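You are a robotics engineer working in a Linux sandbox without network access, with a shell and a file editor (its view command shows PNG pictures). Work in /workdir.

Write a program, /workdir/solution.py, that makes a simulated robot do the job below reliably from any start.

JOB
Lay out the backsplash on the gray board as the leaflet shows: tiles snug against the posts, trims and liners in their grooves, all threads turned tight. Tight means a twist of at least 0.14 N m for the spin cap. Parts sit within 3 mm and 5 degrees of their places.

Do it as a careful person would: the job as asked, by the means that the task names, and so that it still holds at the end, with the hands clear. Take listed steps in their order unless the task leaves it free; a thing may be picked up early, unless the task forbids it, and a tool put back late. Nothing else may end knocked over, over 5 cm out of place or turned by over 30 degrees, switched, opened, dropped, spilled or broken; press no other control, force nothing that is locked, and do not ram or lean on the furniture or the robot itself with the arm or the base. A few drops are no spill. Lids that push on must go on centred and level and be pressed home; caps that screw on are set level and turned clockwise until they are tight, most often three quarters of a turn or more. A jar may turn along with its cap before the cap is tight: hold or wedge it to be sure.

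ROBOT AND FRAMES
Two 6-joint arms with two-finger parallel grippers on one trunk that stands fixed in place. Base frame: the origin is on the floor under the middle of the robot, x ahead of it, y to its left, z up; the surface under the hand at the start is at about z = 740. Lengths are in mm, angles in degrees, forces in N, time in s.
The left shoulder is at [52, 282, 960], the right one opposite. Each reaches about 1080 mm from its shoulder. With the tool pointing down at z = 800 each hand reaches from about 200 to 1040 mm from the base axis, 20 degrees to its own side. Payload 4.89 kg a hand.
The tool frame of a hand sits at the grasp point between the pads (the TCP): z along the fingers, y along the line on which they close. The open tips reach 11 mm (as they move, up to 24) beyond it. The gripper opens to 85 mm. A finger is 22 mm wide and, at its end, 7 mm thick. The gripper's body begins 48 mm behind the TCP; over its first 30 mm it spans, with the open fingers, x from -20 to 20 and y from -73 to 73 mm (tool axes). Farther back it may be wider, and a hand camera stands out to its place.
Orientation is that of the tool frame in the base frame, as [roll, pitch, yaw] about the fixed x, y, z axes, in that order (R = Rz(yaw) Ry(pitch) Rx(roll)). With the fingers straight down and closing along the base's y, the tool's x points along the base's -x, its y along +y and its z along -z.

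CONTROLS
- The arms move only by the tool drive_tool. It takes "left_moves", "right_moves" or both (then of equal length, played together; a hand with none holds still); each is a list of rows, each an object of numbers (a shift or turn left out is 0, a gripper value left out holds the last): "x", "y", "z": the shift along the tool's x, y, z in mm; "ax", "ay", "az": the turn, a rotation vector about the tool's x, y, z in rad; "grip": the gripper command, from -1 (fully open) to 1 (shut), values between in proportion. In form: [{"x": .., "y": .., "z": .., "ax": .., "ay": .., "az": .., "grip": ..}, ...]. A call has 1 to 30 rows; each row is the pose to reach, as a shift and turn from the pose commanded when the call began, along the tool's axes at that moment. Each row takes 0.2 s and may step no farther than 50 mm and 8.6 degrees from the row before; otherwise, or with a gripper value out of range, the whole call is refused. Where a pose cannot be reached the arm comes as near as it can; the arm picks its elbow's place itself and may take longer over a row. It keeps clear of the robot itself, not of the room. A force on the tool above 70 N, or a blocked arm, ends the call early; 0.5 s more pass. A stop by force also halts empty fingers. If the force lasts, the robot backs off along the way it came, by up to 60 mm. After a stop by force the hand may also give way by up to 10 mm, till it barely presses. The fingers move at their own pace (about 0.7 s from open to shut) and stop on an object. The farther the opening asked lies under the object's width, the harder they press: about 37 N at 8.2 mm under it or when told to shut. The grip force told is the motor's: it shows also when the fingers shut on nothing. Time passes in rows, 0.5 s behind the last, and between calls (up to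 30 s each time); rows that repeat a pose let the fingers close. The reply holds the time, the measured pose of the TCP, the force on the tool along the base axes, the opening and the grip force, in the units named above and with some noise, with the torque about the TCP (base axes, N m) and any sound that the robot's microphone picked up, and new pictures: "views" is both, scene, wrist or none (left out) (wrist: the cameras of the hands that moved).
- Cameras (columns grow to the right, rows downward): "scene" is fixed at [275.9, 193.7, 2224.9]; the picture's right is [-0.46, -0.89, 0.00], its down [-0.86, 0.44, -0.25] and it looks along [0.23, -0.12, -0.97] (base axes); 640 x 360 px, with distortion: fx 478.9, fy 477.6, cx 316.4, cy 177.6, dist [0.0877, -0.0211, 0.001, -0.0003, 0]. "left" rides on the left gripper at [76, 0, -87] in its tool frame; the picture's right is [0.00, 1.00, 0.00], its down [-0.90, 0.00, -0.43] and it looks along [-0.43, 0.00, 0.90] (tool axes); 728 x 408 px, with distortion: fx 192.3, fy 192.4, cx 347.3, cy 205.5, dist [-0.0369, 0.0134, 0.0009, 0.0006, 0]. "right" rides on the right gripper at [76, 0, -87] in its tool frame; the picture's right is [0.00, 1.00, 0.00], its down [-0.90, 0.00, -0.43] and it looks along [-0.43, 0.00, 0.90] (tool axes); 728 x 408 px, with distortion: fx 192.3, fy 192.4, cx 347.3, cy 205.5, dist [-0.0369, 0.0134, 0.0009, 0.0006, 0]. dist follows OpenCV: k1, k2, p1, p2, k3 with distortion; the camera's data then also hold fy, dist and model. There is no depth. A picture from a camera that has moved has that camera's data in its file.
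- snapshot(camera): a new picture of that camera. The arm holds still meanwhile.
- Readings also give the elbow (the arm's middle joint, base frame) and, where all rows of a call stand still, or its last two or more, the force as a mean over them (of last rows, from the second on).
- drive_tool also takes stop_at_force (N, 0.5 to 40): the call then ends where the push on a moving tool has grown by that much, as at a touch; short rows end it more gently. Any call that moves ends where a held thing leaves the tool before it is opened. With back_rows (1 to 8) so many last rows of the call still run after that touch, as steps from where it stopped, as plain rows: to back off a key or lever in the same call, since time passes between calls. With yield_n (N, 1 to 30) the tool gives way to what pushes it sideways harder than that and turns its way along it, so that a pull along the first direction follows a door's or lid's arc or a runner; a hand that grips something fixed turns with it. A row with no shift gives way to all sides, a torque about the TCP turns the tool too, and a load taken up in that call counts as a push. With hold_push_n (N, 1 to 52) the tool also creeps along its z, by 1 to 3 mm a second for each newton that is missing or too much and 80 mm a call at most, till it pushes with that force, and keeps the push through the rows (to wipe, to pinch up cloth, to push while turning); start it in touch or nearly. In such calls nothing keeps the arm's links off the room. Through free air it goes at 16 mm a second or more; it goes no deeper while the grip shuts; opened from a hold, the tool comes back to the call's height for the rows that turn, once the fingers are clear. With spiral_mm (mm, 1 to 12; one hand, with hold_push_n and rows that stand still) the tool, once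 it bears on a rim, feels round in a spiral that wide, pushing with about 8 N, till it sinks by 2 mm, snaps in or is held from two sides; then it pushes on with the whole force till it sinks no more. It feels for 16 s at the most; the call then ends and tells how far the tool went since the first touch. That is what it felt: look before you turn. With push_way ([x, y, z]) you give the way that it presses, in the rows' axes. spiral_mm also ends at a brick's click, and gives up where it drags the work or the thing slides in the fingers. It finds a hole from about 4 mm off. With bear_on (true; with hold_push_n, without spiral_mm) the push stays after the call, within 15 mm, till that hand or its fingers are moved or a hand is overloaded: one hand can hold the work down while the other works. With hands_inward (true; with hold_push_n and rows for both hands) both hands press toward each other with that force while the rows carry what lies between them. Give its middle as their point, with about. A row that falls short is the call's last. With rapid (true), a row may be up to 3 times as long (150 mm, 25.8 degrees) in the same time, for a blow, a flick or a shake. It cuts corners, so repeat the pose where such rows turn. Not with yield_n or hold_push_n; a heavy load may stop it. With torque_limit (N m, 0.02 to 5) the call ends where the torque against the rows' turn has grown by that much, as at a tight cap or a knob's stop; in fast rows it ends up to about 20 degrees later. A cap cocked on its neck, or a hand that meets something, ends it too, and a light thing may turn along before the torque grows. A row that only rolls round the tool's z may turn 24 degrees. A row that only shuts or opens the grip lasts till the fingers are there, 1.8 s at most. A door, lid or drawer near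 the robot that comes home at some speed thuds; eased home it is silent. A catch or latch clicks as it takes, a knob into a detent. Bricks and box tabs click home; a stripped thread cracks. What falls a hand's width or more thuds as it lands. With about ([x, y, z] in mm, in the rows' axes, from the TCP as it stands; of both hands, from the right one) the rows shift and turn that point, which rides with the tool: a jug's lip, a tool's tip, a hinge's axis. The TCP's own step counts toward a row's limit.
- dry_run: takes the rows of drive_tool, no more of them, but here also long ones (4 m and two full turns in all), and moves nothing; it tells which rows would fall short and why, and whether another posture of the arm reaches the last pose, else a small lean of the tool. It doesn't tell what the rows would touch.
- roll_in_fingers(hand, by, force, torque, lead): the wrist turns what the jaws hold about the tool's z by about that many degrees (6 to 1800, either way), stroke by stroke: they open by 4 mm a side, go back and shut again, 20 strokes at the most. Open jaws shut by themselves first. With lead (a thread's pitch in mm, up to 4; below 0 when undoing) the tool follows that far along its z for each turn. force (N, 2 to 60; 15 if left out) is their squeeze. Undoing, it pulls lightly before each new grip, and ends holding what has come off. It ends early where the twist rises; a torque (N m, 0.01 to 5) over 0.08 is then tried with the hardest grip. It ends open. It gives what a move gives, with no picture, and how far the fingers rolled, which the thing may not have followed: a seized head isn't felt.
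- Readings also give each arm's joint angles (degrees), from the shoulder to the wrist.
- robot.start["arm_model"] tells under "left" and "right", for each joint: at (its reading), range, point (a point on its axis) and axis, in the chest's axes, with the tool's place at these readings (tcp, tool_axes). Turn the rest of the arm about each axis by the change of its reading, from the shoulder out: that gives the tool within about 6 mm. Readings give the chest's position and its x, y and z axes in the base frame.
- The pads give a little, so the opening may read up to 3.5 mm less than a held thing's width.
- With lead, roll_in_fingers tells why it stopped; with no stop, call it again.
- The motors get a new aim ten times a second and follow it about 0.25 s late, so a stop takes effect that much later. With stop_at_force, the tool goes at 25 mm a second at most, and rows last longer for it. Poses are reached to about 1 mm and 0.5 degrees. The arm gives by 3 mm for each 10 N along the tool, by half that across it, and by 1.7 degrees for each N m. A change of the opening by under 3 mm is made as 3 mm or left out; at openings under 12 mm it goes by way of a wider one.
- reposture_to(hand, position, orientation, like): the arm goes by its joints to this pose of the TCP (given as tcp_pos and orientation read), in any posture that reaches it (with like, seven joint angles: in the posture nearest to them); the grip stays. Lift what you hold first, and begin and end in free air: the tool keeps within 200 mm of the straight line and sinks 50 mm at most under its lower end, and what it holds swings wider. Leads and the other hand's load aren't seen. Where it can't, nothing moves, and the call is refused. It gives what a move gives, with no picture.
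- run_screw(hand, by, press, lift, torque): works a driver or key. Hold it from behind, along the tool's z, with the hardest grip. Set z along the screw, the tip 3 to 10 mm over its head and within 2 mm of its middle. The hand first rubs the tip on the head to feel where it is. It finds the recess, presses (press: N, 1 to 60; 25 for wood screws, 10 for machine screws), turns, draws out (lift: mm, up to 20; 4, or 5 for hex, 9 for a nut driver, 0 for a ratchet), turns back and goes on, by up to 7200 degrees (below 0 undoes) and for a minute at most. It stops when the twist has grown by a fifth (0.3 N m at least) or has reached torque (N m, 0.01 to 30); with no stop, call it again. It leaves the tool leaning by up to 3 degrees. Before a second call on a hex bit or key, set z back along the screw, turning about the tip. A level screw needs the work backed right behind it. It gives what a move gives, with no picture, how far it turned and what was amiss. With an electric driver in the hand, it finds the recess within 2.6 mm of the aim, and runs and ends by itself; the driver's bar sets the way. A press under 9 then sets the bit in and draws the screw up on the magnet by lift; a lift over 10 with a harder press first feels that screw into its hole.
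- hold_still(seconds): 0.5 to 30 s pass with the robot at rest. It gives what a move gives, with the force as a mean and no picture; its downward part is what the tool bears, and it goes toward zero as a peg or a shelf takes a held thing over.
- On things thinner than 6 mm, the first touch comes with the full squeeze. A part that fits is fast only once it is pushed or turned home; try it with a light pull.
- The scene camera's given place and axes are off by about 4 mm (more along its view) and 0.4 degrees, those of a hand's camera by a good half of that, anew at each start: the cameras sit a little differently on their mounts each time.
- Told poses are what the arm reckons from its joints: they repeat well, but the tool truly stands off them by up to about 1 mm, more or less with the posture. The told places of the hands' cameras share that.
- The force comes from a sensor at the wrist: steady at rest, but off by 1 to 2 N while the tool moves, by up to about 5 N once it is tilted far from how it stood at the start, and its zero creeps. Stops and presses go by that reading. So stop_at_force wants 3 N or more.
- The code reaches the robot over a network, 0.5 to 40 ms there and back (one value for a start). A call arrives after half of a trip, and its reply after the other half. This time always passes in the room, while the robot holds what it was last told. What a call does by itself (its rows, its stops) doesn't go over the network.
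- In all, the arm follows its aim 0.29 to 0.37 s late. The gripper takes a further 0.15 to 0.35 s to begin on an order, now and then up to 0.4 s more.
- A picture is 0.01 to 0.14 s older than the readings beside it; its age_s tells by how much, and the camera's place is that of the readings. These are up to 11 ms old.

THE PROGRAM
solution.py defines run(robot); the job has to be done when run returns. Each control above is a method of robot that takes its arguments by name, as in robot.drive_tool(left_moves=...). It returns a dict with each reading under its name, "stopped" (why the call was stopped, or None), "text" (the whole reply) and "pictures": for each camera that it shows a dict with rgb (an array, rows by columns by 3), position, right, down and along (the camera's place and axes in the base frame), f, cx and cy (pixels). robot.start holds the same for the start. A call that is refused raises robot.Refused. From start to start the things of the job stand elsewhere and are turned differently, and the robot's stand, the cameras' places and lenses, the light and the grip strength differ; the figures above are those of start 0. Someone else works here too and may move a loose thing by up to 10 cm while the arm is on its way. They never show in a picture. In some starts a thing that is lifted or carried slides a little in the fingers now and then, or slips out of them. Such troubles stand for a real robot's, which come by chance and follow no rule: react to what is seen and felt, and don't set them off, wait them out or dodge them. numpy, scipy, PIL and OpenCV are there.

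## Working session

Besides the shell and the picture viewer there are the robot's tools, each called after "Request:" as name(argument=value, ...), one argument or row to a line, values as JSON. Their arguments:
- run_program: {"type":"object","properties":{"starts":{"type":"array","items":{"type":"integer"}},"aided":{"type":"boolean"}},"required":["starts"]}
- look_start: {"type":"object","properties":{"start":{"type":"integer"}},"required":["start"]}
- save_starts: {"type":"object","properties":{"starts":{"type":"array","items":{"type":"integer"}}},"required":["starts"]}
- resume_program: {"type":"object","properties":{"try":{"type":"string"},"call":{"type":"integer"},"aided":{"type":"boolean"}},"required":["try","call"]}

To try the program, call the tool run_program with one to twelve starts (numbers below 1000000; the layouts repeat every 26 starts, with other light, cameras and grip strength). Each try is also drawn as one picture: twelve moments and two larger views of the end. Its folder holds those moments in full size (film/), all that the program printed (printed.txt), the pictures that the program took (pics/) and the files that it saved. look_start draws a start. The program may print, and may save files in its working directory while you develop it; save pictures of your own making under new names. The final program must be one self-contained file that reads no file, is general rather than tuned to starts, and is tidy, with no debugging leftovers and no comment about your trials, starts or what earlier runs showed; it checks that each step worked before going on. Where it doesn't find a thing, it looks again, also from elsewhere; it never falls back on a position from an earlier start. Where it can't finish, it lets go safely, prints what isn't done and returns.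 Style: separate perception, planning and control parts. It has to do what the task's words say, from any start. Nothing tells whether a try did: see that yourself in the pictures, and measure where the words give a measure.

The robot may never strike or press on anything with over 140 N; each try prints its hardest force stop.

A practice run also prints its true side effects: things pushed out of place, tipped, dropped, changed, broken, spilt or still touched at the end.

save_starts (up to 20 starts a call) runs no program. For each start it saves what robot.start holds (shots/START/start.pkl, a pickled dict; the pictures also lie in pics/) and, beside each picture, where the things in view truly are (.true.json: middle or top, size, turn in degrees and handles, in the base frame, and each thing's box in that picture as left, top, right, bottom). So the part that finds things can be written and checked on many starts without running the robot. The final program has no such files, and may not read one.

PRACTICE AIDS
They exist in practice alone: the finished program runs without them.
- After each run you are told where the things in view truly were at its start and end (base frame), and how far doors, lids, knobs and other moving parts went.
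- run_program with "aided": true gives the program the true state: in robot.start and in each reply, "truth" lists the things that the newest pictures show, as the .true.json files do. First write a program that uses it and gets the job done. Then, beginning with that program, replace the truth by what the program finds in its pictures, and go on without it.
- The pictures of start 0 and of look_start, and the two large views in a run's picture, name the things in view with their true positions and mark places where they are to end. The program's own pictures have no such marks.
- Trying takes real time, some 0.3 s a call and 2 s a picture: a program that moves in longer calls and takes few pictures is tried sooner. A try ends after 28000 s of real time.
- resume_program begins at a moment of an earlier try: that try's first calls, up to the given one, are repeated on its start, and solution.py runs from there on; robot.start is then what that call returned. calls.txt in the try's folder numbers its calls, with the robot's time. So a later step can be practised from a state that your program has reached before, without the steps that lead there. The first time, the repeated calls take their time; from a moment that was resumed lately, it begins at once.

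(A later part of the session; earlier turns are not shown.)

```bash
cd /workdir && cat src/c_plan.py
```

```text
# ======================================================================================
# Planning: the places to fill, reach, clearance, grasps and routes
# ======================================================================================

HANDS = {'left': 1, 'right': -1}    # the sign of y on each hand's side
DOWN = pose(rotation=np.diag([-1.0, 1.0, -1.0]))
EASY_SPAN, FULL_SPAN = 803.0, 813.0    # shoulder to wrist: for fine work, and at the most
BAR_HOLD = 16.0    # finger tips over a bar's underside, so that they stay above the tiles
SURVEYS = (    # rounds of views for the left hand, mirrored for the right: place, yaw and lean
    [((540, 330, 990), 0, 0), ((740, 330, 990), 0, 0), ((880, 330, 990), 0, 15)],
    [((420, 480, 930), 20, 0), ((680, 540, 930), 20, 0), ((900, 450, 940), 0, 25), ((800, 150, 970), 0, 15),
     ((620, 150, 950), -30, 0), ((400, 150, 930), -30, 0)])


class Slot:
    """A place on the board that is to be filled.

    Its part is first set down on the landing, beside the place, and goes in from there.
    """

    def __init__(self, name, kind, board, position, yaw, aside):
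        self.name, self.kind = name, kind
        self.pose = board @ pose(position, yaw)
        self.landing = board @ pose(np.add(position, aside), yaw)
        self.at_end = abs(position[1]) > TILE_PITCH
        self.part = None    # the part that has been chosen for it

    @property
    def done(self):
        return bool(self.part and self.part.placed and self.holds(self.part.pose))

    def error(self, frame, place=None):
        """Shift and turn from this place to a part's pose, in the place's axes."""
        place = self.pose if place is None else place
        return min((step_between(place, frame @ pose(yaw=yaw)) for yaw in range(0, 360, self.kind.period)),
                   key=lambda step: np.linalg.norm(step[3:]))

    def holds(self, frame):
        """Whether a part at this pose sits well in the place."""
        error = self.error(frame)
        turned = np.linalg.norm(error[3:5] if self.kind is CAP else error[3:])
        return np.linalg.norm(error[:3]) < 2.4 and turned < 4

    def is_ready(self, frame):
        """Whether a part at this pose only has to be pushed, lifted or screwed in."""
        if self.kind is CAP:
            return (abs(self.error(frame)[:3]) < [3.5, 3.5, 12]).all()
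        if self.kind in TILES.values():
            outside = self.at_end and np.linalg.norm(self.error(frame)[1:3]) < 6
            return (abs(self.error(frame)) < [20 if outside else 3, 24, 2.5, 4, 4, 7]).all()
        return (abs(self.error(frame, self.landing)) < [12, 6, 1.7, 2.5, 2.5, 10]).all()


def plan_slots(board, pattern):
    """The places in the leaflet's order."""
    sides, low = ('left', 'middle', 'right'), RECESS_DEPTH
    rows = [(f'{side} post', POST, (0, y, -low), 0, (-35.5, 0, low)) for side, y in zip(sides, POCKETS_Y)]
    rows += [(f'{"back" if x > 0 else "front"} tile {index % 4 + 1} ({colour})', TILES[colour],
              (x, y, 0), 90, (18 if x > 0 else -11, 0, 0))
             for index, (colour, (x, y)) in enumerate(zip(pattern, TILE_PLACES))]
    rows += [(f'{side} spin cap', CAP, (0, y, TILE_THICKNESS), 0, (0, 0, 0)) for side, y in zip(sides, POCKETS_Y)]
    rows += [(f'{side} short trim', SHORT_TRIM, (0, 212.5 * sign, -low), 0, (0, 14 * sign, low))
             for side, sign in HANDS.items()]
    rows += [('long trim', LONG_TRIM, (-59.5, 0, -low), 90, (-16, 0, low))]
    rows += [(f'{side} liner', LINER, (61.5, 102.5 * sign, -low), 90, (19, 0, low)) for side, sign in HANDS.items()]
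    return [Slot(name, kind, board, *place) for name, kind, *place in rows]


def posture(hand, tool):
    """The distance from shoulder to wrist and the last joint's angle that a tool pose needs."""
    wrist = tool[:3, 3] - 242 * tool[:3, 2] - [60, 420 * HANDS[hand], 960]
    heading = np.arctan2(wrist[1], wrist[0]) + HANDS[hand] * np.arcsin(134 / max(np.hypot(*wrist[:2]), 135))
    ahead, aside = np.array([np.cos(heading), np.sin(heading), 0]), np.array([-np.sin(heading), np.cos(heading), 0])
    link = unit(np.cross(tool[:3, 2], aside))
    wrist = wrist - 100 * link
    roll = np.degrees(np.arctan2(tool[:3, 1] @ link, -tool[:3, 0] @ link))
    return np.hypot(wrist @ ahead, wrist[2]), roll


def reaches(hand, tool, span=EASY_SPAN, wrist_turn=165):
    needed, roll = posture(hand, tool)
    return 170 < needed < span and abs(roll) < wrist_turn


def upright(position, yaw=0.0):
    """The tool pointing down; with a yaw of zero its camera is on the robot's side."""
    return pose(position, yaw) @ DOWN


def leaned(tool, hand, angle, pivot):
    """The tool tipped about the pivot, so that it points farther away from its shoulder."""
    away = unit((pivot - [60, 420 * HANDS[hand], 0]) * [1, 1, 0])
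    rotation = Rotation.from_rotvec(angle * np.cross(away, UP), degrees=True).as_matrix()
    return pose(pivot, rotation=rotation) @ shifted(tool, -pivot)


def path(hand, start, goal, stride, swing=8.0):
    """Evenly spaced poses to the goal; the wrist turns the way that its joint allows."""
    roll = posture(hand, goal)[1] - posture(hand, start)[1]
    rest = step_between(start, goal @ pose(yaw=-roll))[3:]
    shift = goal[:3, 3] - start[:3, 3]
    turned = np.linalg.norm(rest + [0, 0, roll]) if abs(roll) < 30 else np.linalg.norm(rest) + abs(roll)
    count = int(max(1, np.ceil(np.linalg.norm(shift) / stride), np.ceil(turned / swing)))
    return [shifted(nudged(start, np.r_[0, 0, 0, rest * share]) @ pose(yaw=roll * share), shift * share)
            for share in np.arange(1, count + 1) / count]


def clearance(moving, things):
    """The least distance between two lists of (solid, pose), as far as it is under 40 mm."""
    least = 40.0
    for solid, frame in moving:
        points = apply(frame, solid.points)
        for other, place in things:
            theirs = apply(place, other.points)
            near = ((points > theirs.min(0) - least) & (points < theirs.max(0) + least)).all(1)
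            if near.any():
                least = min(least, other.distance(place, points[near]).min())
            near = ((theirs > points.min(0) - least) & (theirs < points.max(0) + least)).all(1)
            if near.any():
                least = min(least, solid.distance(frame, theirs[near]).min())
    return least


def hand_solids(tool, gap, load=None, held=None):
    """The hand with its load; that counts twice, also as it would hang after sliding a little."""
    solids = [(gripper(round(gap)), tool), (CAMERA, tool)]
    if load:
        solids += [(load.kind.solid, shifted(tool @ held, -sag * UP)) for sag in (0, 2 + 0.02 * load.kind.length)]
    return solids


def over_table(solids):
    return min(apply(frame, solid.corners)[:, 2].min() for solid, frame in solids) - TABLE_Z


def plan_hover(tool, gap, things, load=None, held=None):
    """The tool raised until the hand and its load are clear; beside something tall, less room will do."""
    for margin, rise in itertools.product((11, 5, -20), range(0, 100, 3)):
        solids = hand_solids(shifted(tool, rise * UP), gap, load, held)
        if over_table(solids) > 12 and clearance(solids, things) > margin:
            break
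    return shifted(tool, rise * UP)


def plan_route(hand, start, goal, gap, things, load=None, held=None):
    """Waypoints up, across and down: as low as the things allow, and round the leaflet if need be.

    A long way leads over the height of the loose parts, since any of them may have been moved.
    """
    floor = 10 if np.linalg.norm(goal[:2, 3] - start[:2, 3]) < 40 else 30

    def free(legs, margin):
        for first, second in zip(legs, legs[1:]):
            for tool in [first] + path(hand, first, second, 20):
                solids = hand_solids(tool, gap, load, held)
                if (not reaches(hand, tool, FULL_SPAN + 2) or over_table(solids) < floor
                        or clearance(solids, things) < margin):
                    return False
        return True

    for margin in (9, 4):
        if free([start, goal], margin):
            return [goal]
        for rise in (0, 10, 22, 36, 55, 80, 120):
            first, last = (shifted(tool, UP * (rise + max(start[2, 3], goal[2, 3]) - tool[2, 3]))
                           for tool in (start, goal))
            back = [shifted(tool, [min(0, 760 - tool[0, 3]), 0, 0]) for tool in (first, last)]
            for legs in ([first, last], [first, back[0], last], [first, back[1], last], [first, *back, last]):
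                if free(legs, margin):
                    legs = [start] + legs + [goal]
                    return [tool for before, tool in zip(legs, legs[1:]) if abs(tool - before).max() > 1e-3]
    return None


def plan_view(hand, point, yaw, height, things):
    """A pose that shows the point just in front of the open fingers, or None."""
    for turn_by, lean in itertools.product((0, 30, -30, 60, -60, 90, -90), range(0, 46, 5)):
        tool = leaned(upright(point + height * UP, yaw + turn_by), hand, lean, point)
        if reaches(hand, tool) and clearance(hand_solids(tool, 85), things) > 12:
            return tool
    return None


class Grasp:
    """How a hand takes a part: `held` is the part's pose in the tool frame once it is gripped."""

    def __init__(self, hand, kind, height, yaw, offset=0, pitch=0, roll=0, spare=22):
        self.hand, self.kind, self.gap = hand, kind, kind.grip_width + spare
        self.square = pitch == roll == 0
        dip = np.sin(np.radians([abs(pitch), abs(roll)]))
        self.height = height + 11 * dip[0] + (spare / 2 + 7) * dip[1]
        tip = pose((0, 0, -tip_reach(kind.grip_width)))
        self.held = inverse(pose((offset, 0, self.height), yaw) @ pose(rotation=turn('y', pitch)) @ DOWN @ tip)
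        self._rolled = pose((0, 0, kind.width / 2 * dip[1]), rotation=turn('x', roll))

    def tool(self, frame):
        """The tool's pose for gripping the part where it lies."""
        return frame @ self._rolled @ inverse(self.held)

    def hover(self, frame):
        """The tool's pose before it goes in, with the finger tips just over the part."""
        return self.tool(frame) @ pose((0, 0, min(self.height - self.kind.height, -10) - 18))

    def room(self, frame, things):
        """The open hand's clearance on its way in."""
        tool = self.tool(frame)
        if over_table(hand_solids(tool, self.kind.grip_width)) < 1.5:
            return -1.0
        return min(clearance(hand_solids(place, self.gap), things)
                   for place in (tool, tool @ pose((0, 0, -15)), self.hover(frame)))

    def serves(self, slot):
        """Whether the part can go straight to its place in this grasp."""
        return self.square and self.kind is slot.kind and bool(
            placing_tools(self.hand, self.kind, slot.landing, self.held))


def placing_tools(hand, kind, place, held):
    """The tool poses that would put a held part onto a place, the easiest first."""
    tools = [place @ pose(yaw=yaw) @ inverse(held) for yaw in range(0, 360, kind.period)]
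    return sorted((tool for tool in tools if reaches(hand, tool)), key=lambda tool: abs(posture(hand, tool)[1]))


def grasp_choices(kind, frame, slot):
    """Grasps that the arms can reach: first the square ones, then the leaning ones, the simplest first."""
    offsets = [0] if kind.small else [0, 10, -10, 20, -20] + ([40, -40] if kind is LINER else [])
    skews = {POST: (0, 25, -25), CAP: (CAP_FLATS, -CAP_FLATS)}.get(kind, [0])
    yaws = [yaw + skew for yaw in range(0, 360, kind.period) for skew in skews]
    heights = [BAR_HOLD] if kind in BARS and slot.is_ready(frame) else kind.pinch_heights
    rolls = range(-24, 25, 6) if kind in BARS else [0]
    if kind.toppled:
        offsets, rolls = [20, -20], range(-18, 19, 6)
    for leans in ([(0, 0)], [lean for lean in itertools.product(range(-48, 49, 8), rolls) if any(lean)]):
        ranked = []
        for hand, height, yaw, offset, lean in itertools.product(HANDS, heights, yaws, offsets, leans):
            grasp = Grasp(hand, kind, height, yaw, offset, *lean)
            tool = grasp.tool(frame)
            if reaches(hand, tool):
                span, roll = posture(hand, tool)
                cost = (abs(lean[0]) + 2.5 * abs(lean[1]) + 0.2 * abs(offset) + 0.3 * height
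                        + 2 * (yaw % kind.period != 0) + abs(roll) / 60 + span / 100
                        - HANDS[hand] * frame[1, 3] / 40 + 100 * (not grasp.serves(slot)))
                ranked.append((cost, hand, (height, yaw, offset, *lean)))
        yield from sorted(ranked)[:150]


def plan_handover(grasp, things):
    """Where to hold a toppled bar out, aslant, and how the other hand grips it there by its sides; or None."""
    kind, taker = grasp.kind, next(hand for hand in HANDS if hand != grasp.hand)
    for x, yaw, height in itertools.product((450, 550, 650), (0, 25, -25), (90, 140)):
        frame = pose((x, 0, TABLE_Z + height), 90 - 90 * HANDS[taker] + yaw) @ pose(rotation=turn('x', 45))
        tool, standing = frame @ inverse(grasp.held), as_standing(kind, frame)
        giver = hand_solids(tool, kind.grip_width + 16)
        if not reaches(grasp.hand, tool, wrist_turn=150) or over_table(giver) < 35 or clearance(giver, things) < 15:
            continue
        for offset, its_yaw in itertools.product((25, -25), (0, 180)):
            onward = Grasp(taker, kind.standing, 7, its_yaw, offset)
            if reaches(taker, onward.tool(standing), wrist_turn=120) and onward.room(standing, things + giver) > 4:
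                return frame, onward
    return None


def plan_grasp(kind, frame, slot, things):
    """The simplest grasp with room around it; failing that, the one with the most room."""
    best, most = None, 0.5
    for _, hand, choice in grasp_choices(kind, frame, slot):
        for spare in (22, 14, 8):
            grasp = Grasp(hand, kind, *choice, spare)
            room = min(grasp.room(frame, things), spare / 2 - 1)
            if kind.toppled and room > 0 and plan_handover(grasp, things) is None:
                break
            if room > 3.5 or (room > 1.8 and choice[0] > 12 and spare > 8):
                return grasp
            if room > most:
                best, most = grasp, room
    return best


def plan_fetch(scene, slot):
    """The loose part to use for a place, with a grasp: the one chosen before, else the easiest."""
    options = []
    for part in scene.loose(slot.kind):
        grasp = plan_grasp(part.kind, part.pose, slot, scene.things(part))
        if grasp:
            way = np.linalg.norm(part.pose[:3, 3] - slot.pose[:3, 3]) + 500 * (not grasp.serves(slot))
            options.append((0 if part is slot.part else way, part, grasp))
    return min(options, key=lambda option: option[0])[1:] if options else (None, None)


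def plan_clearing(scene, slot, slots):
    """A loose part that hems in the one that a place needs, with a grasp and a place of its own."""
    for part, other in itertools.product(scene.loose(slot.kind), scene.parts):
        if other is part or other.placed or other.lost or clearance(
                [(part.kind.solid, part.pose)], [(other.kind.solid, other.pose)]) > 35:
            continue
        rest = [thing for thing in scene.things(part) if thing[1] is not other.pose]
        its_slot = next(each for each in slots if each.kind is other.kind.standing and not each.done)
        grasp = plan_grasp(other.kind, other.pose, its_slot, scene.things(other))
        if grasp and plan_grasp(part.kind, part.pose, slot, rest):
            return other, grasp, its_slot
    return None


def plan_stopover(hand, part, held, slot, things):
    """A free spot on the table, near the held part, from which it can go straight to its place."""
    here, kind = part.pose[:2, 3], part.kind
    spots = [(np.hypot(x - here[0], y - here[1]) + 2 * abs(turn_by), x, y, turn_by)
             for x in range(420, 920, 20) for y in range(-480, 481, 30) for turn_by in (0, 15, -15, 40, -40)]
    for _, x, y, turn_by in sorted(spots):
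        frame = pose((x, y, TABLE_Z), yaw_of(part.pose) + turn_by)
        tool = frame @ inverse(held)
        if not reaches(hand, tool) or clearance([(kind.solid, frame)], things) < 24:
            continue
        onward = (Grasp(other, kind, kind.pinch_heights[0], yaw)
                  for other in HANDS for yaw in range(0, 360, kind.period))
        if clearance(hand_solids(tool, kind.grip_width + 16), things) > 8 and any(
                reaches(grasp.hand, grasp.tool(frame), EASY_SPAN - 15) and grasp.serves(slot)
                and grasp.room(frame, things) > 6 for grasp in onward):
            return frame
    return None


def plan_push(hand, slot, frame, board):
    """The next push that a tile needs to be snug: the fingers' gap and the tool's waypoints; or None.

    The push toward the posts first steers the tile into line with the gap between their fins.
    """
    place = apply(inverse(board), slot.pose[:3, 3])
    outline = apply(inverse(board) @ frame, rectangle(100, 50) @ np.eye(2, 3))
    for axis, half, gap in ((0, 25, 50), (1, 50, 20)):
        side = np.sign(place[axis])
        proud = np.sort(side * outline[:, axis])[-2:] - abs(place[axis]) - half
        if proud.max() > 1.3 if axis == 0 else proud.mean() > 0.9 and slot.at_end:
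            outward = side * board[:3, axis]
            end = slot.pose[:3, 3] + (half + 10.4) * outward + (3 + tip_reach(gap)) * UP
            last = min((upright(end, yaw_of(board) + 90 * axis + yaw) for yaw in (0, 180)),
                       key=lambda tool: abs(posture(hand, tool)[1]))
            astray = (outline[:, 1].mean() - place[1]) * board[:3, 1] * (axis == 0 and proud.mean() > 4)
            return gap, [shifted(last, (proud.max() + 5) * outward + 2.5 * astray),
                         shifted(last, max(proud.mean() - 3, 0.5) * outward), last]
    return None
```

```bash
cd /workdir && sed -n 1,330p src/d_ctrl.py
```

```text
# ======================================================================================
# Control: the hands, and the steps of the job with their checks
# ======================================================================================

WIDE = 85.0
THREAD_PITCH = 2.0
THREAD_START = 6.5    # how high over the tiles a cap rests before it is turned
SLIDES = [(x, 0, z) for z in (3, 6, 0) for x in (0, 4, -4) if x or z]    # how a load may shift in the fingers
TIGHT = 0.25    # N m; the job asks for 0.14


class Setback(Exception):
    """A step did not work out; after a new look it may be tried again."""


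class Hand:
    """One arm with its gripper and its camera."""

    def __init__(self, robot, name):
        self.robot, self.name, self.readings = robot, name, dict(robot.start)
        self.anchor = np.eye(4)     # takes the poses that the arm tells into the scene
        self.mount = np.zeros(6)    # from the camera's told frame to its true one
        self.aim = self.tool        # the pose commanded last
        self.load = self.held = None

    def reading(self, name):
        return np.array(self.readings[f'{self.name}_{name}'], float)

    @property
    def tool(self):
        return self.anchor @ pose(self.reading('tcp_pos'), rotation=turn('xyz', self.reading('orientation')))

    @property
    def gap(self):
        return float(self.reading('finger_gap'))

    def correct(self, change):
        """Takes into account that the hand stands otherwise in the scene than was thought."""
        self.anchor, self.aim = change @ self.anchor, change @ self.aim

    def send(self, steps, gap=None, **options):
        """One call, whose rows are steps from the aim. Tells whether a touch ended it."""
        rows = [dict(zip(('x', 'y', 'z', 'ax', 'ay', 'az'), np.r_[step[:3], np.radians(step[3:])].tolist()))
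                for step in steps]
        if gap is not None:
            rows[0]['grip'] = 1 - 2 * min(gap, WIDE) / WIDE
        try:
            self.readings.update(self.robot.drive_tool(**{f'{self.name}_moves': rows}, **options))
        except self.robot.Refused as refusal:
            raise Setback(f'the {self.name} arm refused a move: {refusal}') from None
        stop = self.readings['stopped']
        self.aim = self.tool if stop else nudged(self.aim, steps[-1])
        if 'hold_push_n' in options and not stop:
            self.aim = self.tool @ pose((0, 0, 0.3 * options['hold_push_n']))
        if self.load:
            part = self.load
            part.pose = self.tool @ self.held
            if self.gap < part.kind.grip_width - 5 or 'left the tool' in (stop or ''):
                self.load, part.lost = None, True
                raise Setback(f'the {part.kind.name} slipped out of the fingers')
        if stop and 'asked' not in stop:
            raise Setback(f'the {self.name} arm was {stop}')
        return bool(stop)

    def follow(self, tools, gap=None, **options):
        for first in range(0, len(tools), 20):
            if self.send([step_between(self.aim, tool) for tool in tools[first:first + 20]], gap, **options):
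                return True
        return False

    def move(self, goal, gap=None):
        """A straight move through free air."""
        self.follow(path(self.name, self.aim, goal, 30 if self.load else 45) + [goal], gap)
        lag = step_between(self.aim, self.tool)
        if np.linalg.norm(lag[:3]) > 1.5 or np.linalg.norm(lag[3:]) > 0.7:
            self.aim = self.tool

    def settle(self, goal, tolerance=0.3, lever=50.0):
        """Brings the measured pose onto the goal; a turn counts by what it does at the lever's end."""
        for _ in range(4):
            miss = step_between(self.tool, goal)
            if np.hypot(*miss[:2]) < tolerance and abs(miss[2]) < 1 and (
                    np.radians(abs(miss[3:])) * [40, 0.5 * lever, lever] < tolerance).all():
                break
            self.move(nudged(self.aim, miss))
        self.aim = nudged(goal, np.clip(step_between(goal, self.tool), -0.3, 0.3) * [0, 0, 1, 0, 0, 0])

    def feel(self, *goals, stride=1.5, force=4.0):
        """Slow straight moves that end at a touch; tells whether there was one."""
        legs = zip((self.aim, *goals), goals)
        return self.follow([tool for leg in legs for tool in path(self.name, *leg, stride)], stop_at_force=force)

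    def grip(self, gap):
        self.send([np.zeros(6)], gap)

    def release(self, gap):
        self.load = None
        self.grip(gap)

    def twist(self, angle, pace, **options):
        """Turns about the tool's z, clockwise if positive; tells whether the torque ended it."""
        count = int(np.ceil(abs(angle) / pace))
        return self.send([np.r_[np.zeros(5), angle * share] for share in np.arange(1, count + 1) / count], **options)


class Job:
    """The whole task: looks at the table, then fills one place after the other."""

    def __init__(self, robot):
        self.robot = robot
        self.hands = {name: Hand(robot, name) for name in HANDS}
        self.scene = Scene()
        self.slots = []

    # ---------------------------------------------------------------- moving about

    def travel(self, hand, goal, gap=None):
        other = next(each for each in self.hands.values() if each is not hand)
        things = self.scene.things(hand.load) + hand_solids(other.tool, other.gap)
        route = plan_route(hand.name, hand.aim, goal, max(hand.gap, gap or 0), things, hand.load, hand.held)
        if route is None:
            raise Setback(f'no free way for the {hand.name} hand')
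        for index, tool in enumerate(route):
            hand.move(tool, gap if index or len(route) == 1 else None)

    def rise(self, hand):
        """Straight up, until the hand and its load are clear."""
        hand.move(plan_hover(hand.aim, hand.gap, self.scene.things(hand.load), hand.load, hand.held))

    def park(self, hand):
        place = upright((450, 600 * HANDS[hand.name], 1000))
        if np.linalg.norm(hand.aim[:3, 3] - place[:3, 3]) > 20:
            self.travel(hand, place, WIDE)

    def use(self, name):
        """Clears the other hand out of the way."""
        for hand in self.hands.values():
            if hand.name != name:
                self.park(hand)
        return self.hands[name]

    def nearest_hand(self, point):
        """The hand that is at work if it reaches round the point with ease, else the one on that side."""
        busy = min(self.hands.values(), key=lambda hand: abs(hand.aim[1, 3]))
        beyond = upright(np.r_[point[:2], BOARD_Z + 60] + [50, -60 * HANDS[busy.name], 0])
        return busy.name if reaches(busy.name, beyond) else 'left' if point[1] > 0 else 'right'

    # ---------------------------------------------------------------- looking

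    def look(self, hand):
        """A new picture. Where it shows enough of the board, the hand is brought into line with that."""
        data = self.robot.snapshot(camera=hand.name)['pictures'][hand.name]
        blinds = [(gripper(round(each.gap)), each.tool) for each in self.hands.values()]
        picture = Picture(data, hand.anchor, hand.mount, blinds)
        if self.slots:
            change = align(picture, self.scene)
            picture.move(change)
            hand.correct(change)
        return picture

    def look_at(self, point, yaw=0.0, height=115.0, name=None):
        hand = self.use(name or self.nearest_hand(point))
        view = plan_view(hand.name, point, yaw, height, self.scene.things())
        if view is None:
            raise Setback(f'no view of {point[:2].round()}')
        self.travel(hand, view, WIDE)
        return self.look(hand)

    def look_over(self, part, name, yaw, height):
        """A picture of a part; the long trim only fits in from high up and crosswise."""
        if part.kind.standing is LONG_TRIM:
            yaw, height = wrap(yaw_of(part.pose) + 90, 180), 150
        return self.look_at(part.pose[:3, 3], yaw, height, name)

    def survey(self, views):
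        """Pictures of the whole table; each view is a place, a yaw and a lean for the left hand."""
        pictures = []
        for name, side in HANDS.items():
            hand = self.use(name) if self.slots else self.hands[name]
            for (x, y, z), yaw, lean in views:
                point = np.array([x, side * y, z], float)
                tool = upright(point, side * yaw) @ pose(rotation=turn('y', -lean))
                if reaches(name, tool) and clearance(hand_solids(tool, WIDE), self.scene.things()) > 12:
                    self.travel(hand, tool, WIDE)
                    pictures.append((hand, self.look(hand)))
        return pictures

    def calibrate_hand(self, hand):
        """Feels how high the board is for this hand, then finds how its camera is mounted."""
        board = self.scene.board
        spot = upright(apply(board, (-86, 0, tip_reach(0))), yaw_of(board))
        self.travel(hand, shifted(spot, 70 * UP))
        hand.move(shifted(spot, 40 * UP), 0)
        hand.feel(shifted(spot, 6 * UP), stride=5)
        if hand.feel(shifted(spot, -6 * UP), stride=1, force=3) and abs(hand.tool[2, 3] - spot[2, 3]) < 4:
            log('touch', hand.name, hand.tool[2, 3] - spot[2, 3], hand.reading('wrist_force'))  # DEV
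            hand.correct(pose((spot[2, 3] - hand.tool[2, 3]) * UP))
        hand.move(shifted(spot, 50 * UP))
        pictures = []
        for x, y, yaw in ((0, 0, -90), (-30, 90, -20), (-30, -90, 20), (0, 0, 90)):
            self.travel(hand, upright(apply(board, (x, y, 100)), yaw_of(board) + yaw), WIDE)
            pictures.append(self.look(hand))
        mount, seen, support = calibrate(pictures, board)
        log('calibrated', hand.name, mount, seen[:3, 3], yaw_of(seen), tilt_of(seen), support)  # DEV
        if support < 0.4:
            raise Setback(f'the {hand.name} camera could not be calibrated')
        hand.mount = mount
        return pose(seen[:3, 3], yaw_of(seen))

    def read_leaflet(self):
        board = self.scene.board
        for ahead, aside, height in ((160, 0, 208), (140, -80, 190), (120, 70, 230), (60, 0, 250)):
            hand = self.use(self.nearest_hand(board[:3, 3]))
            self.travel(hand, upright(apply(board, (ahead, aside, height))) @ pose(rotation=turn('y', -25)), WIDE)
            picture = self.look(hand)
            leaflet = find_leaflet([picture], board)
            pattern = leaflet is not None and read_pattern(picture, leaflet)
            if pattern:
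                self.scene.leaflet = leaflet
                return pattern, picture
        raise Setback('the leaflet could not be read')

    def prepare(self):
        """Finds the board, the leaflet and the parts, and plans the places."""
        views = []
        for round_of_views in SURVEYS:
            views += self.survey(round_of_views)
            self.scene.board = find_board([picture for _, picture in views])
            if self.scene.board is not None:
                break
        else:
            raise Setback('the board was not found')
        for index, name in enumerate(HANDS):
            hand = self.use(name)
            seen = self.calibrate_hand(hand)
            if index == 0:
                self.scene.board = seen
            hand.correct(self.scene.board @ inverse(seen))
        for hand, picture in views:
            picture.frame = hand.anchor @ nudged(picture.told, hand.mount)
        pattern, picture = self.read_leaflet()
        self.slots = plan_slots(self.scene.board, pattern)
        add_missing(self.scene, self.slots, [picture for _, picture in views] + [picture])
        log('pattern', pattern, len(self.scene.parts), 'parts')  # DEV

    def trace(self, part):
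        """Looks from three sides at the place where a part was lost, and finds it there if it can."""
        point, pictures = np.r_[part.pose[:2, 3], BOARD_Z], []
        name = self.nearest_hand(point)
        for yaw in (-70, 0, 70):
            with contextlib.suppress(Setback):
                pictures.append(self.look_at(point, yaw, 140 + part.kind.length / 8, name))
        guesses = [part.pose] + [slot.pose for slot in self.slots if slot.part is part]
        area = (point[:2], 170 + part.kind.length / 2)
        fit = pictures and find_fallen(pictures, part.kind, area, self.scene.things(), guesses)
        if fit:
            part.kind, part.pose, part.lost = fit.kind, levelled(fit.pose), False
            review(self.scene, pictures)
        log('traced', part.kind.name, 'TOPPLED' * part.kind.toppled, fit and (round(yaw_of(fit.pose)), fit.pose[:3, 3], round(tilt_of(fit.pose)), round(fit.score, 2)), truth_of(part))  # DEV

    def search(self, kind):
        """Looks for the lost parts where they were last; for the kind that is needed, all over the table."""
        scene, lost = self.scene, [part for part in self.scene.parts if part.lost]
        for part in lost:
            self.trace(part)
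        if any(clearance([(part.kind.solid, part.pose)], [(BOARD, scene.board)]) < 30 for part in lost):
            self.audit(self.slots)
        scene.parts = [part for part in scene.parts if part not in lost or not part.lost]
        for views in SURVEYS:
            if shortfall(scene, self.slots, kind) <= 0:
                return
            pictures = [picture for _, picture in self.survey(views)]
            review(scene, pictures)
            scene.parts = [part for part in scene.parts if not part.lost]
            add_missing(scene, self.slots, pictures)
            fit = shortfall(scene, self.slots, kind) > 0 and find_fallen(pictures, kind, WORK_AREA, scene.things())
            if fit:
                scene.parts.append(Part(fit.kind, levelled(fit.pose)))
        if not scene.loose(kind):
            raise Setback(f'no {kind.name} was found')

    def inspect(self, hand, slot):
        """Lifts the hand off the part that it has just moved, and looks how that lies."""
        part = slot.part
        self.rise(hand)
        picture = self.look_over(part, hand.name, yaw_of(hand.aim @ DOWN), 75)
        fit = fit_placed([picture], part, slot.pose, self.scene.things(part))
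        part.pose, part.lost = fit.pose, fit.score < SURE
        log('inspect', round(fit.score, 2), slot.error(fit.pose), truth_of(part))  # DEV
        if part.lost:
            raise Setback(f'the {part.kind.name} is not where it was put')

    def accept(self, slot):
        """Counts the part as placed if it was seen to sit well; otherwise it is looked for anew."""
        slot.part.placed = slot.holds(slot.part.pose)
        if not slot.part.placed:
            slot.part.lost = True
            raise Setback(f'the {slot.kind.name} does not sit right')

    def audit(self, slots):
        """Looks over the board; a part that no longer sits in its place has to be put there again."""
        pictures = [self.look_at(apply(self.scene.board, (0, y, 0)), 0, 130) for y in (110, -110)]
        for slot in slots:
            part, things = slot.part, self.scene.things(slot.part)
            if slot.done and any(in_view(picture, part, things) for picture in pictures):
                fit = fit_placed(pictures, part, slot.pose, things)
                log('audit', slot.name, round(fit.score, 2), slot.error(fit.pose), truth_of(part))  # DEV
                if fit.score < SURE or not slot.holds(fit.pose):
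                    closer = [self.look_over(part, None, yaw, 90) for yaw in (-45, 45)]
                    fit = fit_placed(closer, part, slot.pose, things)
                    log('   closer', round(fit.score, 2), slot.error(fit.pose), truth_of(part))  # DEV
                    part.pose, part.lost = fit.pose, fit.score < 0.75 * SURE
                    part.placed = not part.lost and slot.holds(fit.pose)

    # ---------------------------------------------------------------- taking a part and setting it down

    def approach(self, part, grasp, slot):
        """Brings the open hand over the part, looking from afar and from near by. Returns the grasp."""
        for _ in range(4):
            hand = self.hands[grasp.hand]
            far = self.look_over(part, hand.name, yaw_of(grasp.tool(part.pose) @ DOWN),
                                 150 if part.kind.standing in BARS else 115)
            review(self.scene, [far], part)
            if part.lost:
                raise Setback(f'the {part.kind.name} is not where it was')
            grasp = plan_grasp(part.kind, part.pose, slot, self.scene.things(part))
            if grasp is None:
                raise Setback(f'the {part.kind.name} cannot be gripped')
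```

```bash
cd /workdir && sed -n 331,660p src/d_ctrl.py; cat dev/build.py dev/devtail.py
```

```text
            if grasp.hand == hand.name:
                hand.grip(grasp.gap)
                self.travel(hand, shifted(grasp.hover(part.pose), 4 * UP))
                if confirm(self.scene, part, far, self.look(hand)):
                    return grasp
        raise Setback(f'the {part.kind.name} does not stay in sight')

    def close_on(self, part, grasp, frame):
        """Goes in from over a part that is at this pose, and grips it."""
        hand, kind, tool = self.hands[grasp.hand], grasp.kind, grasp.tool(frame)
        log('take', kind.name, hand.name, frame[:3, 3], round(yaw_of(frame)), 'gap', grasp.gap, 'height', grasp.height, 'lean', round(180 - tilt_of(tool)), truth_of(part))  # DEV
        hand.settle(grasp.hover(frame), 0.6)
        if hand.feel(tool, stride=5, force=5) and step_between(hand.tool, tool)[2] > 2:
            hand.move(grasp.hover(frame))
            raise Setback(f'the fingers met something beside the {kind.name}')
        hand.grip(0)
        log('gripped', hand.gap, step_between(hand.tool, tool), hand.reading('wrist_force'))  # DEV
        if not -4.5 < hand.gap - kind.grip_width < 2.5:
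            hand.grip(grasp.gap)
            hand.move(grasp.hover(frame))
            raise Setback(f'the fingers missed the {kind.name}')
        hand.load, hand.held = part, shifted(grasp.held, step_between(hand.tool, tool)[:3] * [1, 0, 1])
        part.kind, part.pose = kind, hand.tool @ hand.held

    def hand_over(self, grasp):
        """Passes a toppled bar to the other hand, which can hold it upright. Returns that hand's grasp."""
        giver = self.hands[grasp.hand]
        part = giver.load
        frame, onward = plan_handover(grasp, self.scene.things(part))
        taker = self.hands[onward.hand]
        self.rise(giver)
        self.travel(giver, frame @ inverse(giver.held))
        standing = as_standing(part.kind, part.pose)
        taker.grip(onward.gap)
        self.travel(taker, onward.hover(standing) @ pose((0, 0, -40)))
        try:
            self.close_on(part, onward, standing)
            giver.release(grasp.kind.grip_width + 16)
        finally:
            empty = taker if giver.load else giver
            empty.move(empty.aim @ pose((0, 0, -70)))
            self.park(empty)
        return onward

    def take(self, part, grasp, slot):
        """Picks the part up; if that fails, it has to be looked for anew. Returns the hand and its grasp."""
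        try:
            grasp = self.approach(part, grasp, slot)
            self.close_on(part, grasp, part.pose)
        except Setback:
            part.lost = True
            raise
        if grasp.kind.toppled:
            grasp = self.hand_over(grasp)
        return self.hands[grasp.hand], grasp

    def carry(self, hand, place):
        """Brings the load over a place. Returns the tool's pose for setting it down there."""
        part, things = hand.load, self.scene.things(hand.load)
        tools = placing_tools(hand.name, part.kind, place, hand.held)
        if not tools:
            raise Setback(f'the place for the {part.kind.name} is out of reach')
        self.rise(hand)
        self.travel(hand, plan_hover(tools[0], hand.gap, things, part, hand.held))
        return tools[0]

    def line_up(self, hand, place, slides=SLIDES):
        """Looks how the load sits in the fingers. Returns the tool's pose for putting it onto the place."""
        part, picture = hand.load, self.look(hand)
        before = hand.held  # DEV
        hand.held = fit_held(picture, part.kind, hand.tool, hand.held, self.scene.things(part), slides)
        part.pose = hand.tool @ hand.held
        log('held', step_between(before, hand.held), truth_of(part))  # DEV
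        tools = [place @ pose(yaw=yaw) @ inverse(hand.held) for yaw in range(0, 360, part.kind.period)]
        return min(tools, key=lambda tool: np.linalg.norm(step_between(hand.tool, tool)[3:]))

    def lower(self, hand, goal, level=0.0, force=4.0):
        """Down to just over the level of the first touch, then on by feel. Returns the height over the goal."""
        hand.settle(shifted(goal, (hand.tool[2, 3] - goal[2, 3]) * UP), 1.0)
        if not hand.feel(shifted(goal, (level + 3) * UP), stride=4, force=force):
            hand.settle(shifted(goal, (level + 3) * UP), 0.3, max(50, hand.load.kind.length / 2))
            hand.feel(shifted(goal, -3 * UP), force=force)
        log('lowered', step_between(goal, hand.tool), hand.reading('wrist_force'), hand.reading('wrist_torque'))  # DEV
        return hand.tool[2, 3] - goal[2, 3]

    def set_down(self, hand, place, goal):
        """Lowers the load onto a level place and lets go. A firm touch levels a bar that hangs askew."""
        part = hand.load
        if self.lower(hand, goal, force=8 if part.kind in BARS else 4) > 8:
            raise Setback(f'something is in the way of the {part.kind.name}')
        hand.release(part.kind.grip_width + (6 if part.kind in TILES.values() else 10))
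        part.pose = pose((*part.pose[:2, 3], place[2, 3]), yaw_of(part.pose))
        hand.move(hand.aim @ pose((0, 0, -15 - part.kind.height / 2)))

    def set_aside(self, hand, slot):
        """Puts the load down on a free spot of the table."""
        part = hand.load
        spot = plan_stopover(hand.name, part, hand.held, slot, self.scene.things(part))
        if spot is None:
            raise Setback(f'no free spot for the {part.kind.name}')
        self.rise(hand)
        goal = spot @ inverse(hand.held)
        self.travel(hand, plan_hover(goal, hand.gap, self.scene.things(part), part, hand.held))
        self.set_down(hand, spot, goal)
        self.rise(hand)

    # ---------------------------------------------------------------- putting a part in its place

    def bring(self, slot, grasp):
        """Fetches the part to its landing, or to a spot from which it can be taken there."""
        hand, grasp = self.take(slot.part, grasp, slot)
        if not grasp.serves(slot):
            self.set_aside(hand, slot)
        elif slot.kind is CAP:
            self.start_thread(hand, slot)
            self.tighten(hand, slot)
        elif slot.kind in TILES.values():
            self.carry(hand, slot.landing)
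            self.set_down(hand, slot.landing, self.line_up(hand, slot.landing))
            self.inspect(hand, slot)
        else:
            self.set_down(hand, slot.landing, self.carry(hand, slot.landing))
            self.rise(hand)

    def rub_in(self, hand, goal, length, width):
        """Rubs round an ellipse with a light push, till the load drops in. Returns the height left."""
        sway = np.degrees(min(1.2 * width / hand.load.kind.length, 0.06))
        pressed = shifted(goal, (hand.tool[2, 3] - goal[2, 3] - 2) * UP)
        hand.follow([pressed] + [nudged(pressed, np.r_[length * np.cos(angle), width * np.sin(angle), 0,
                                                       0, 0, sway * np.sin(2 * angle)])
                                 for angle in np.linspace(0, 2 * np.pi, 9)] + [pressed])
        hand.move(shifted(hand.tool, 0.5 * UP))
        hand.feel(shifted(hand.aim, (goal[2, 3] - 3 - hand.aim[2, 3]) * UP))
        log('rubbed', length, step_between(goal, hand.tool), hand.reading('wrist_force'), hand.reading('wrist_torque'))  # DEV
        return hand.tool[2, 3] - goal[2, 3]

    def insert(self, slot, grasp):
        """Lifts a post or a bar from its landing into its recess, and feels that it has gone down."""
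        part = slot.part
        hand, _ = self.take(part, grasp, slot)
        hand.move(shifted(hand.aim, 4 * UP))
        goal = self.line_up(hand, slot.pose, slides=())
        height = self.lower(hand, goal, RECESS_DEPTH)
        for width in (1.0, 1.5, 2.2):
            if 0.8 < height < 7:
                height = self.rub_in(hand, goal, width * (1 if part.kind is POST else 1.7), width)
        if height > 0.8:
            hand.move(shifted(hand.aim, 7 * UP))
            self.set_down(hand, slot.landing, self.line_up(hand, slot.landing, slides=()))
            raise Setback(f'the {part.kind.name} did not go in')
        hand.release(part.kind.grip_width + 10)
        self.inspect(hand, slot)
        self.accept(slot)

    def push_home(self, slot):
        """Pushes a tile against the posts with the sides of the fingers, until it is seen to be snug."""
        part, board = slot.part, self.scene.board
        for _ in range(4):
            if plan_push('left', slot, part.pose, board) is None or not slot.is_ready(part.pose):
                break
            hand = self.use(self.nearest_hand(slot.pose[:3, 3]))
            gap, (first, *rest) = plan_push(hand.name, slot, part.pose, board)
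            self.travel(hand, plan_hover(first, gap + 6, self.scene.things()), gap)
            if not hand.feel(first, stride=5, force=5):
                hand.settle(first)
                hand.feel(*rest, force=10)
                log('pushed', step_between(rest[-1], hand.tool), hand.reading('wrist_force'))  # DEV
                back = rest[-1][:3, 0] * np.sign(rest[-1][:3, 0] @ (first - rest[-1])[:3, 3])
                part.pose = shifted(slot.pose, back * max(0, back @ (hand.tool - rest[-1])[:3, 3] - 1))
                hand.move(shifted(hand.aim, 4 * back))
            self.inspect(hand, slot)
        self.accept(slot)

    def start_thread(self, hand, slot):
        """Sets the cap that the hand holds over its post's stem, down to where the thread begins.

        A cap that lands on top of the stem tells by that how high it sits in the fingers.
        """
        stem_top = POST.height - RECESS_DEPTH - TILE_THICKNESS
        slides = [(0, 0, z) for z in (-4, 3, 6)]
        for _ in range(3):
            self.carry(hand, slot.pose)
            goal = self.line_up(hand, slot.pose, slides)
            height = self.lower(hand, goal, stem_top)
            for radius in (0.8, 1.4, 2.2):
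                if stem_top - 8 < height < stem_top + 8:
                    height = self.rub_in(hand, goal, radius, radius)
            if height <= stem_top - 8:
                return
            hand.held = shifted(hand.held, [0, 0, np.clip(height - stem_top + 0.3, -8, 8)])
            slides = [(x, 0, 0) for x in (-4, 4)]
        raise Setback(f'the {slot.name} does not go onto its post')

    def tighten(self, hand, slot):
        """Turns the cap between the fingers clockwise, half a turn at a time, until it bears the twist."""
        part, hand.load = hand.load, None
        level = slot.pose[:3, 3] + (CAP.pinch_heights[0] + tip_reach(CAP.grip_width)) * UP
        height = np.clip(part.pose[2, 3] - slot.pose[2, 3], 0.5, THREAD_START)
        try:
            for _ in range(12):
                yaw = yaw_of(hand.tool @ DOWN)
                hand.send([np.r_[0, 0, -2, 0, 0, 0]], 48)
                if posture(hand.name, hand.tool)[1] > 35:
                    hand.twist(-180, 23)
                    hand.aim, yaw = hand.tool, yaw + 180
                hand.settle(upright(level + height * UP, yaw), 0.6)
                hand.grip(0)
                if abs(hand.gap - CAP.grip_width) > 4:
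                    raise Setback(f'the {slot.name} is not between the fingers')
                angle = min(130 - posture(hand.name, hand.tool)[1], 200)
                height = max(height - THREAD_PITCH * angle / 360, 0.5)
                if hand.twist(angle, 8, torque_limit=0.1, hold_push_n=4) and hand.twist(30, 1.5, torque_limit=0.3):
                    hand.twist(2, 2)
                    log('tight?', hand.reading('wrist_torque'), hand.tool[2, 3] - level[2], hand.gap)  # DEV
                    if hand.reading('wrist_torque')[2] > TIGHT:
                        hand.twist(-2, 2)
                        break
                log('stroke', round(angle), hand.tool[:3, 3] - level, hand.reading('wrist_torque'), hand.gap)  # DEV
            else:
                raise Setback(f'the {slot.name} does not get tight')
        finally:
            part.pose = pose(slot.pose[:3, 3] + (height - 0.5) * UP, yaw_of(hand.tool @ hand.held))
            hand.grip(48)
        part.pose[2, 3] = slot.pose[2, 3]
        self.inspect(hand, slot)
        self.accept(slot)

    # ---------------------------------------------------------------- the job as a whole

    def advance(self, slot):
        """Takes the next step toward filling a place, by where its part is seen to lie."""
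        if any(part.lost for part in self.scene.parts) or not self.scene.loose(slot.kind):
            return self.search(slot.kind)
        chosen = slot.part in self.scene.loose(slot.kind) and not slot.part.kind.toppled
        if chosen and slot.kind in TILES.values() and slot.is_ready(slot.part.pose):
            return self.push_home(slot)
        if chosen and slot.kind is not CAP and slot.holds(slot.part.pose):
            return self.accept(slot)
        part, grasp = plan_fetch(self.scene, slot)
        if part is None:
            return self.clear_way(slot)
        slot.part = part
        if part.kind.toppled or slot.kind in TILES.values() or not slot.is_ready(part.pose):
            self.bring(slot, grasp)
        elif slot.kind is CAP:
            self.tighten(self.take(part, grasp, slot)[0], slot)
        else:
            self.insert(slot, grasp)

    def clear_way(self, slot):
        """Sets aside a part that leaves the fingers no room round the one that is needed."""
        plan = plan_clearing(self.scene, slot, self.slots)
        if plan is None:
            for part in self.scene.loose(slot.kind):
                part.lost = True
            raise Setback(f'no {slot.kind.name} can be gripped')
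        self.set_aside(self.take(*plan)[0], plan[2])

    def recover(self, slot):
        """After a setback: empties the hands and lifts them clear, also of a part that has fallen."""
        for hand in self.hands.values():
            with contextlib.suppress(Setback):
                if hand.load:
                    self.set_aside(hand, slot)
            with contextlib.suppress(Setback):
                if not hand.load and hand.aim[2, 3] < BOARD_Z + 100:
                    hand.move(shifted(hand.aim, 45 * UP))
                self.rise(hand)

    def work(self):
        """Fills the places in their order, and looks over the board after the tiles and at the end."""
        split = [slot.kind for slot in self.slots].index(CAP)
        stages = {stage[-1]: stage for stage in (self.slots[:split], self.slots[split:])}
        steps = collections.Counter()
        while not all(slot.done for slot in self.slots):
            slot = next(slot for slot in self.slots if not slot.done)
            steps[slot] += 1
            if steps[slot] > 24:
                raise Setback(f'the {slot.name} could not be fitted')
            log('==', slot.name)  # DEV
            try:
                self.advance(slot)
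                if slot.done and slot in stages:
                    self.audit(stages[slot])
            except Setback as setback:
                print(f'{slot.name}: {setback}')
                self.recover(slot)

    def finish(self):
        """Leaves the hands empty and clear, and tells what is not done."""
        for hand in self.hands.values():
            with contextlib.suppress(Setback):
                if hand.load:
                    hand.feel(shifted(hand.aim, -150 * UP), stride=4)
                    hand.release(hand.gap + 10)
                self.rise(hand)
                self.park(hand)
        missing = [slot.name for slot in self.slots if not slot.done] if self.slots else ['the whole job']
        print('Not done: ' + ', '.join(missing) if missing else 'Done.')


def run(robot):
    job = Job(robot)
    try:
        job.prepare()
        job.work()
    except Setback as setback:
        print(f'Giving up: {setback}')
    job.finish()
# build.py final | dev [replay_dir upto]
import sys,glob
src=''.join(open(f).read() for f in sorted(glob.glob('/workdir/src/*.py')))
if sys.argv[1]=='final':
    src=''.join(l for l in src.splitlines(True) if not l.rstrip().endswith('# DEV'))
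else:
    src+=open('/workdir/dev/devtail.py').read()
    if len(sys.argv)>2: src=src.replace('RESUME = None',f"RESUME = ('/workdir/{sys.argv[2]}', {sys.argv[3]})")
compile(src,'s','exec')
open('/workdir/solution.py','w').write(src)


# ---- DEV wrapper: logging, recording and replay
import pickle, time, os, glob, json, sys
np.set_printoptions(precision=2, suppress=True, linewidth=200)
_S = {'n': 0, 't': 0, 'truth': [], 'log': None}
_NAMES = {'leveling post': POST, 'teal glazed tile': TILES['teal'], 'white glazed tile': TILES['white'], 'yellow glazed tile': TILES['yellow'], 'brass edge trim': LONG_TRIM, 'pencil liner': LINER, 'short end trim': SHORT_TRIM, 'spin cap': CAP}
_print = print
def log(*a):
    a = [round(float(x), 2) if isinstance(x, (float, np.floating)) else x for x in a]
    _print(f"[{_S['n']} {_S['t']:.0f}]", *a, file=_S['log'], flush=True)
def print(*a):
    log('!!', *a)
    if _S['log']: _print(f"[{_S['n']}]", *a)
def truth_of(part):
    mid = apply(part.pose, [0, 0, part.kind.height / 2])
    c = [t for t in _S['truth'] if _NAMES.get(t['name']) is part.kind.standing]
    if not c: return ''
    t = min(c, key=lambda t: np.linalg.norm(t['centre'] - mid))
    return f"T{np.round(t['centre'] - mid, 1)} y{wrap(t['yaw'] - yaw_of(part.pose), part.kind.period):.1f} t{t['tilt']}"
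class Recorder:
    def __init__(s, robot, replay=None, upto=0):
        s.robot, s.calls, s.upto, s.replay = robot, [], upto, replay
        s.Refused = robot.Refused if robot else RuntimeError
        if replay:
            s.old = []
            with open(replay + '/record.pkl', 'rb') as f:
                try:
                    while True: s.old.append(pickle.load(f))
                except EOFError: pass
        s.start = s.unpack(s.old[0][2]) if replay else robot.start
        s.out = open('record.pkl', 'wb') if robot else None
        s.keep('start', {}, s.start)
    def unpack(s, r):
        r = dict(r)
        r['pictures'] = {c: dict(p, rgb=cv2.imdecode(p['rgb'], 1)) for c, p in r.get('pictures', {}).items()}
        return r
    def keep(s, name, k, r):
        if s.out:
            q = dict(r); q['pictures'] = {c: dict(p, rgb=cv2.imencode('.png', p['rgb'])[1]) for c, p in r.get('pictures', {}).items()}
            pickle.dump((name, k, q), s.out); s.out.flush()
    def __getattr__(s, name):
        def call(**k):
            if s.replay and _S['n'] < s.upto:
                if _S['n'] + 1 >= len(s.old): raise SystemExit('end of record')
                old = s.old[_S['n'] + 1]
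                if old[0] != name or {x for x in k if 'moves' in x} != {x for x in old[1] if 'moves' in x}: raise SystemExit(f"replay differs at {_S['n'] + 1}: {name} {list(k)} vs {old[0]} {list(old[1])}")
                r = s.unpack(old[2])
            else:
                r = getattr(s.robot, name)(**k)
            _S['n'] += 1; _S['t'] = r.get('time_s', _S['t'])
            if r.get('truth') and r.get('pictures'): _S['truth'] = r['truth']
            s.keep(name, k, r)
            if r.get('stopped') and 'asked' not in r['stopped']: log('STOP', r['stopped'])
            for l in r.get('text', '').split('\n'):
                if 'sound' in l or 'short' in l: log('TEXT', l[:200])
            return r
        return call
_look = Job.look
def _dump_look(job, hand):
    p = _look(job, hand)
    state = dict(n=_S['n'], hand=hand.name, frame=p.frame, told=p.told, tool=hand.tool, gap=hand.gap, held=hand.held, caller=[sys._getframe(k).f_code.co_name for k in (1, 2)],
                 hands=[(round(h.gap), h.tool) for h in job.hands.values()], board=job.scene.board, leaflet=job.scene.leaflet,
                 parts=[(q.kind.name + '*' * q.kind.toppled, q.pose, q.placed, q.lost, q is hand.load) for q in job.scene.parts])
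    with open('looks.pkl', 'ab') as f: pickle.dump(state, f)
    return p
Job.look = _dump_look
_KINDS = {k.name + '*' * k.toppled: k for q in [POST, CAP, *TILES.values(), *BARS] for k in q.stances}
def _state(job):
    parts = [(q.kind.name + '*' * q.kind.toppled, q.pose, q.placed, q.lost) for q in job.scene.parts]
    return dict(board=job.scene.board, leaflet=job.scene.leaflet, parts=parts, pattern=[s.kind.colour for s in job.slots[3:11]],
                slots=[job.scene.parts.index(s.part) if s.part in job.scene.parts else None for s in job.slots],
                hands={n: dict(anchor=h.anchor, mount=h.mount, aim=h.aim, held=h.held, load=job.scene.parts.index(h.load) if h.load else None,
                               readings={k: v for k, v in h.readings.items() if k not in ('pictures', 'truth')}) for n, h in job.hands.items()})
def _restore(job, st):
    job.scene.board, job.scene.leaflet = st['board'], st['leaflet']
    for k, f, placed, lost in st['parts']:
        q = Part(_KINDS[k], f); q.placed, q.lost = placed, lost; job.scene.parts.append(q)
    job.slots = plan_slots(job.scene.board, st['pattern'])
    for s, i in zip(job.slots, st['slots']): s.part = None if i is None else job.scene.parts[i]
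    for n, h in job.hands.items():
        h.__dict__.update(st['hands'][n]); h.load = None if h.load is None else job.scene.parts[h.load]
_advance = Job.advance
def _dump_advance(job, slot):
    with open('states.pkl', 'ab') as f: pickle.dump((_S['n'], _state(job)), f)
    return _advance(job, slot)
Job.advance = _dump_advance
_run = run
RESUME = None
def run(robot):
    _S['log'] = open('log.txt', 'w')
    if RESUME:
        with open(RESUME[0] + '/states.pkl', 'rb') as f:
            while True:
                n, st = pickle.load(f)
                if n == RESUME[1]: break
        Job.prepare = lambda job: _restore(job, st)
    if os.path.exists('/workdir/dev/hook.py'): exec(open('/workdir/dev/hook.py').read(), globals())
    _run(Recorder(robot))
```

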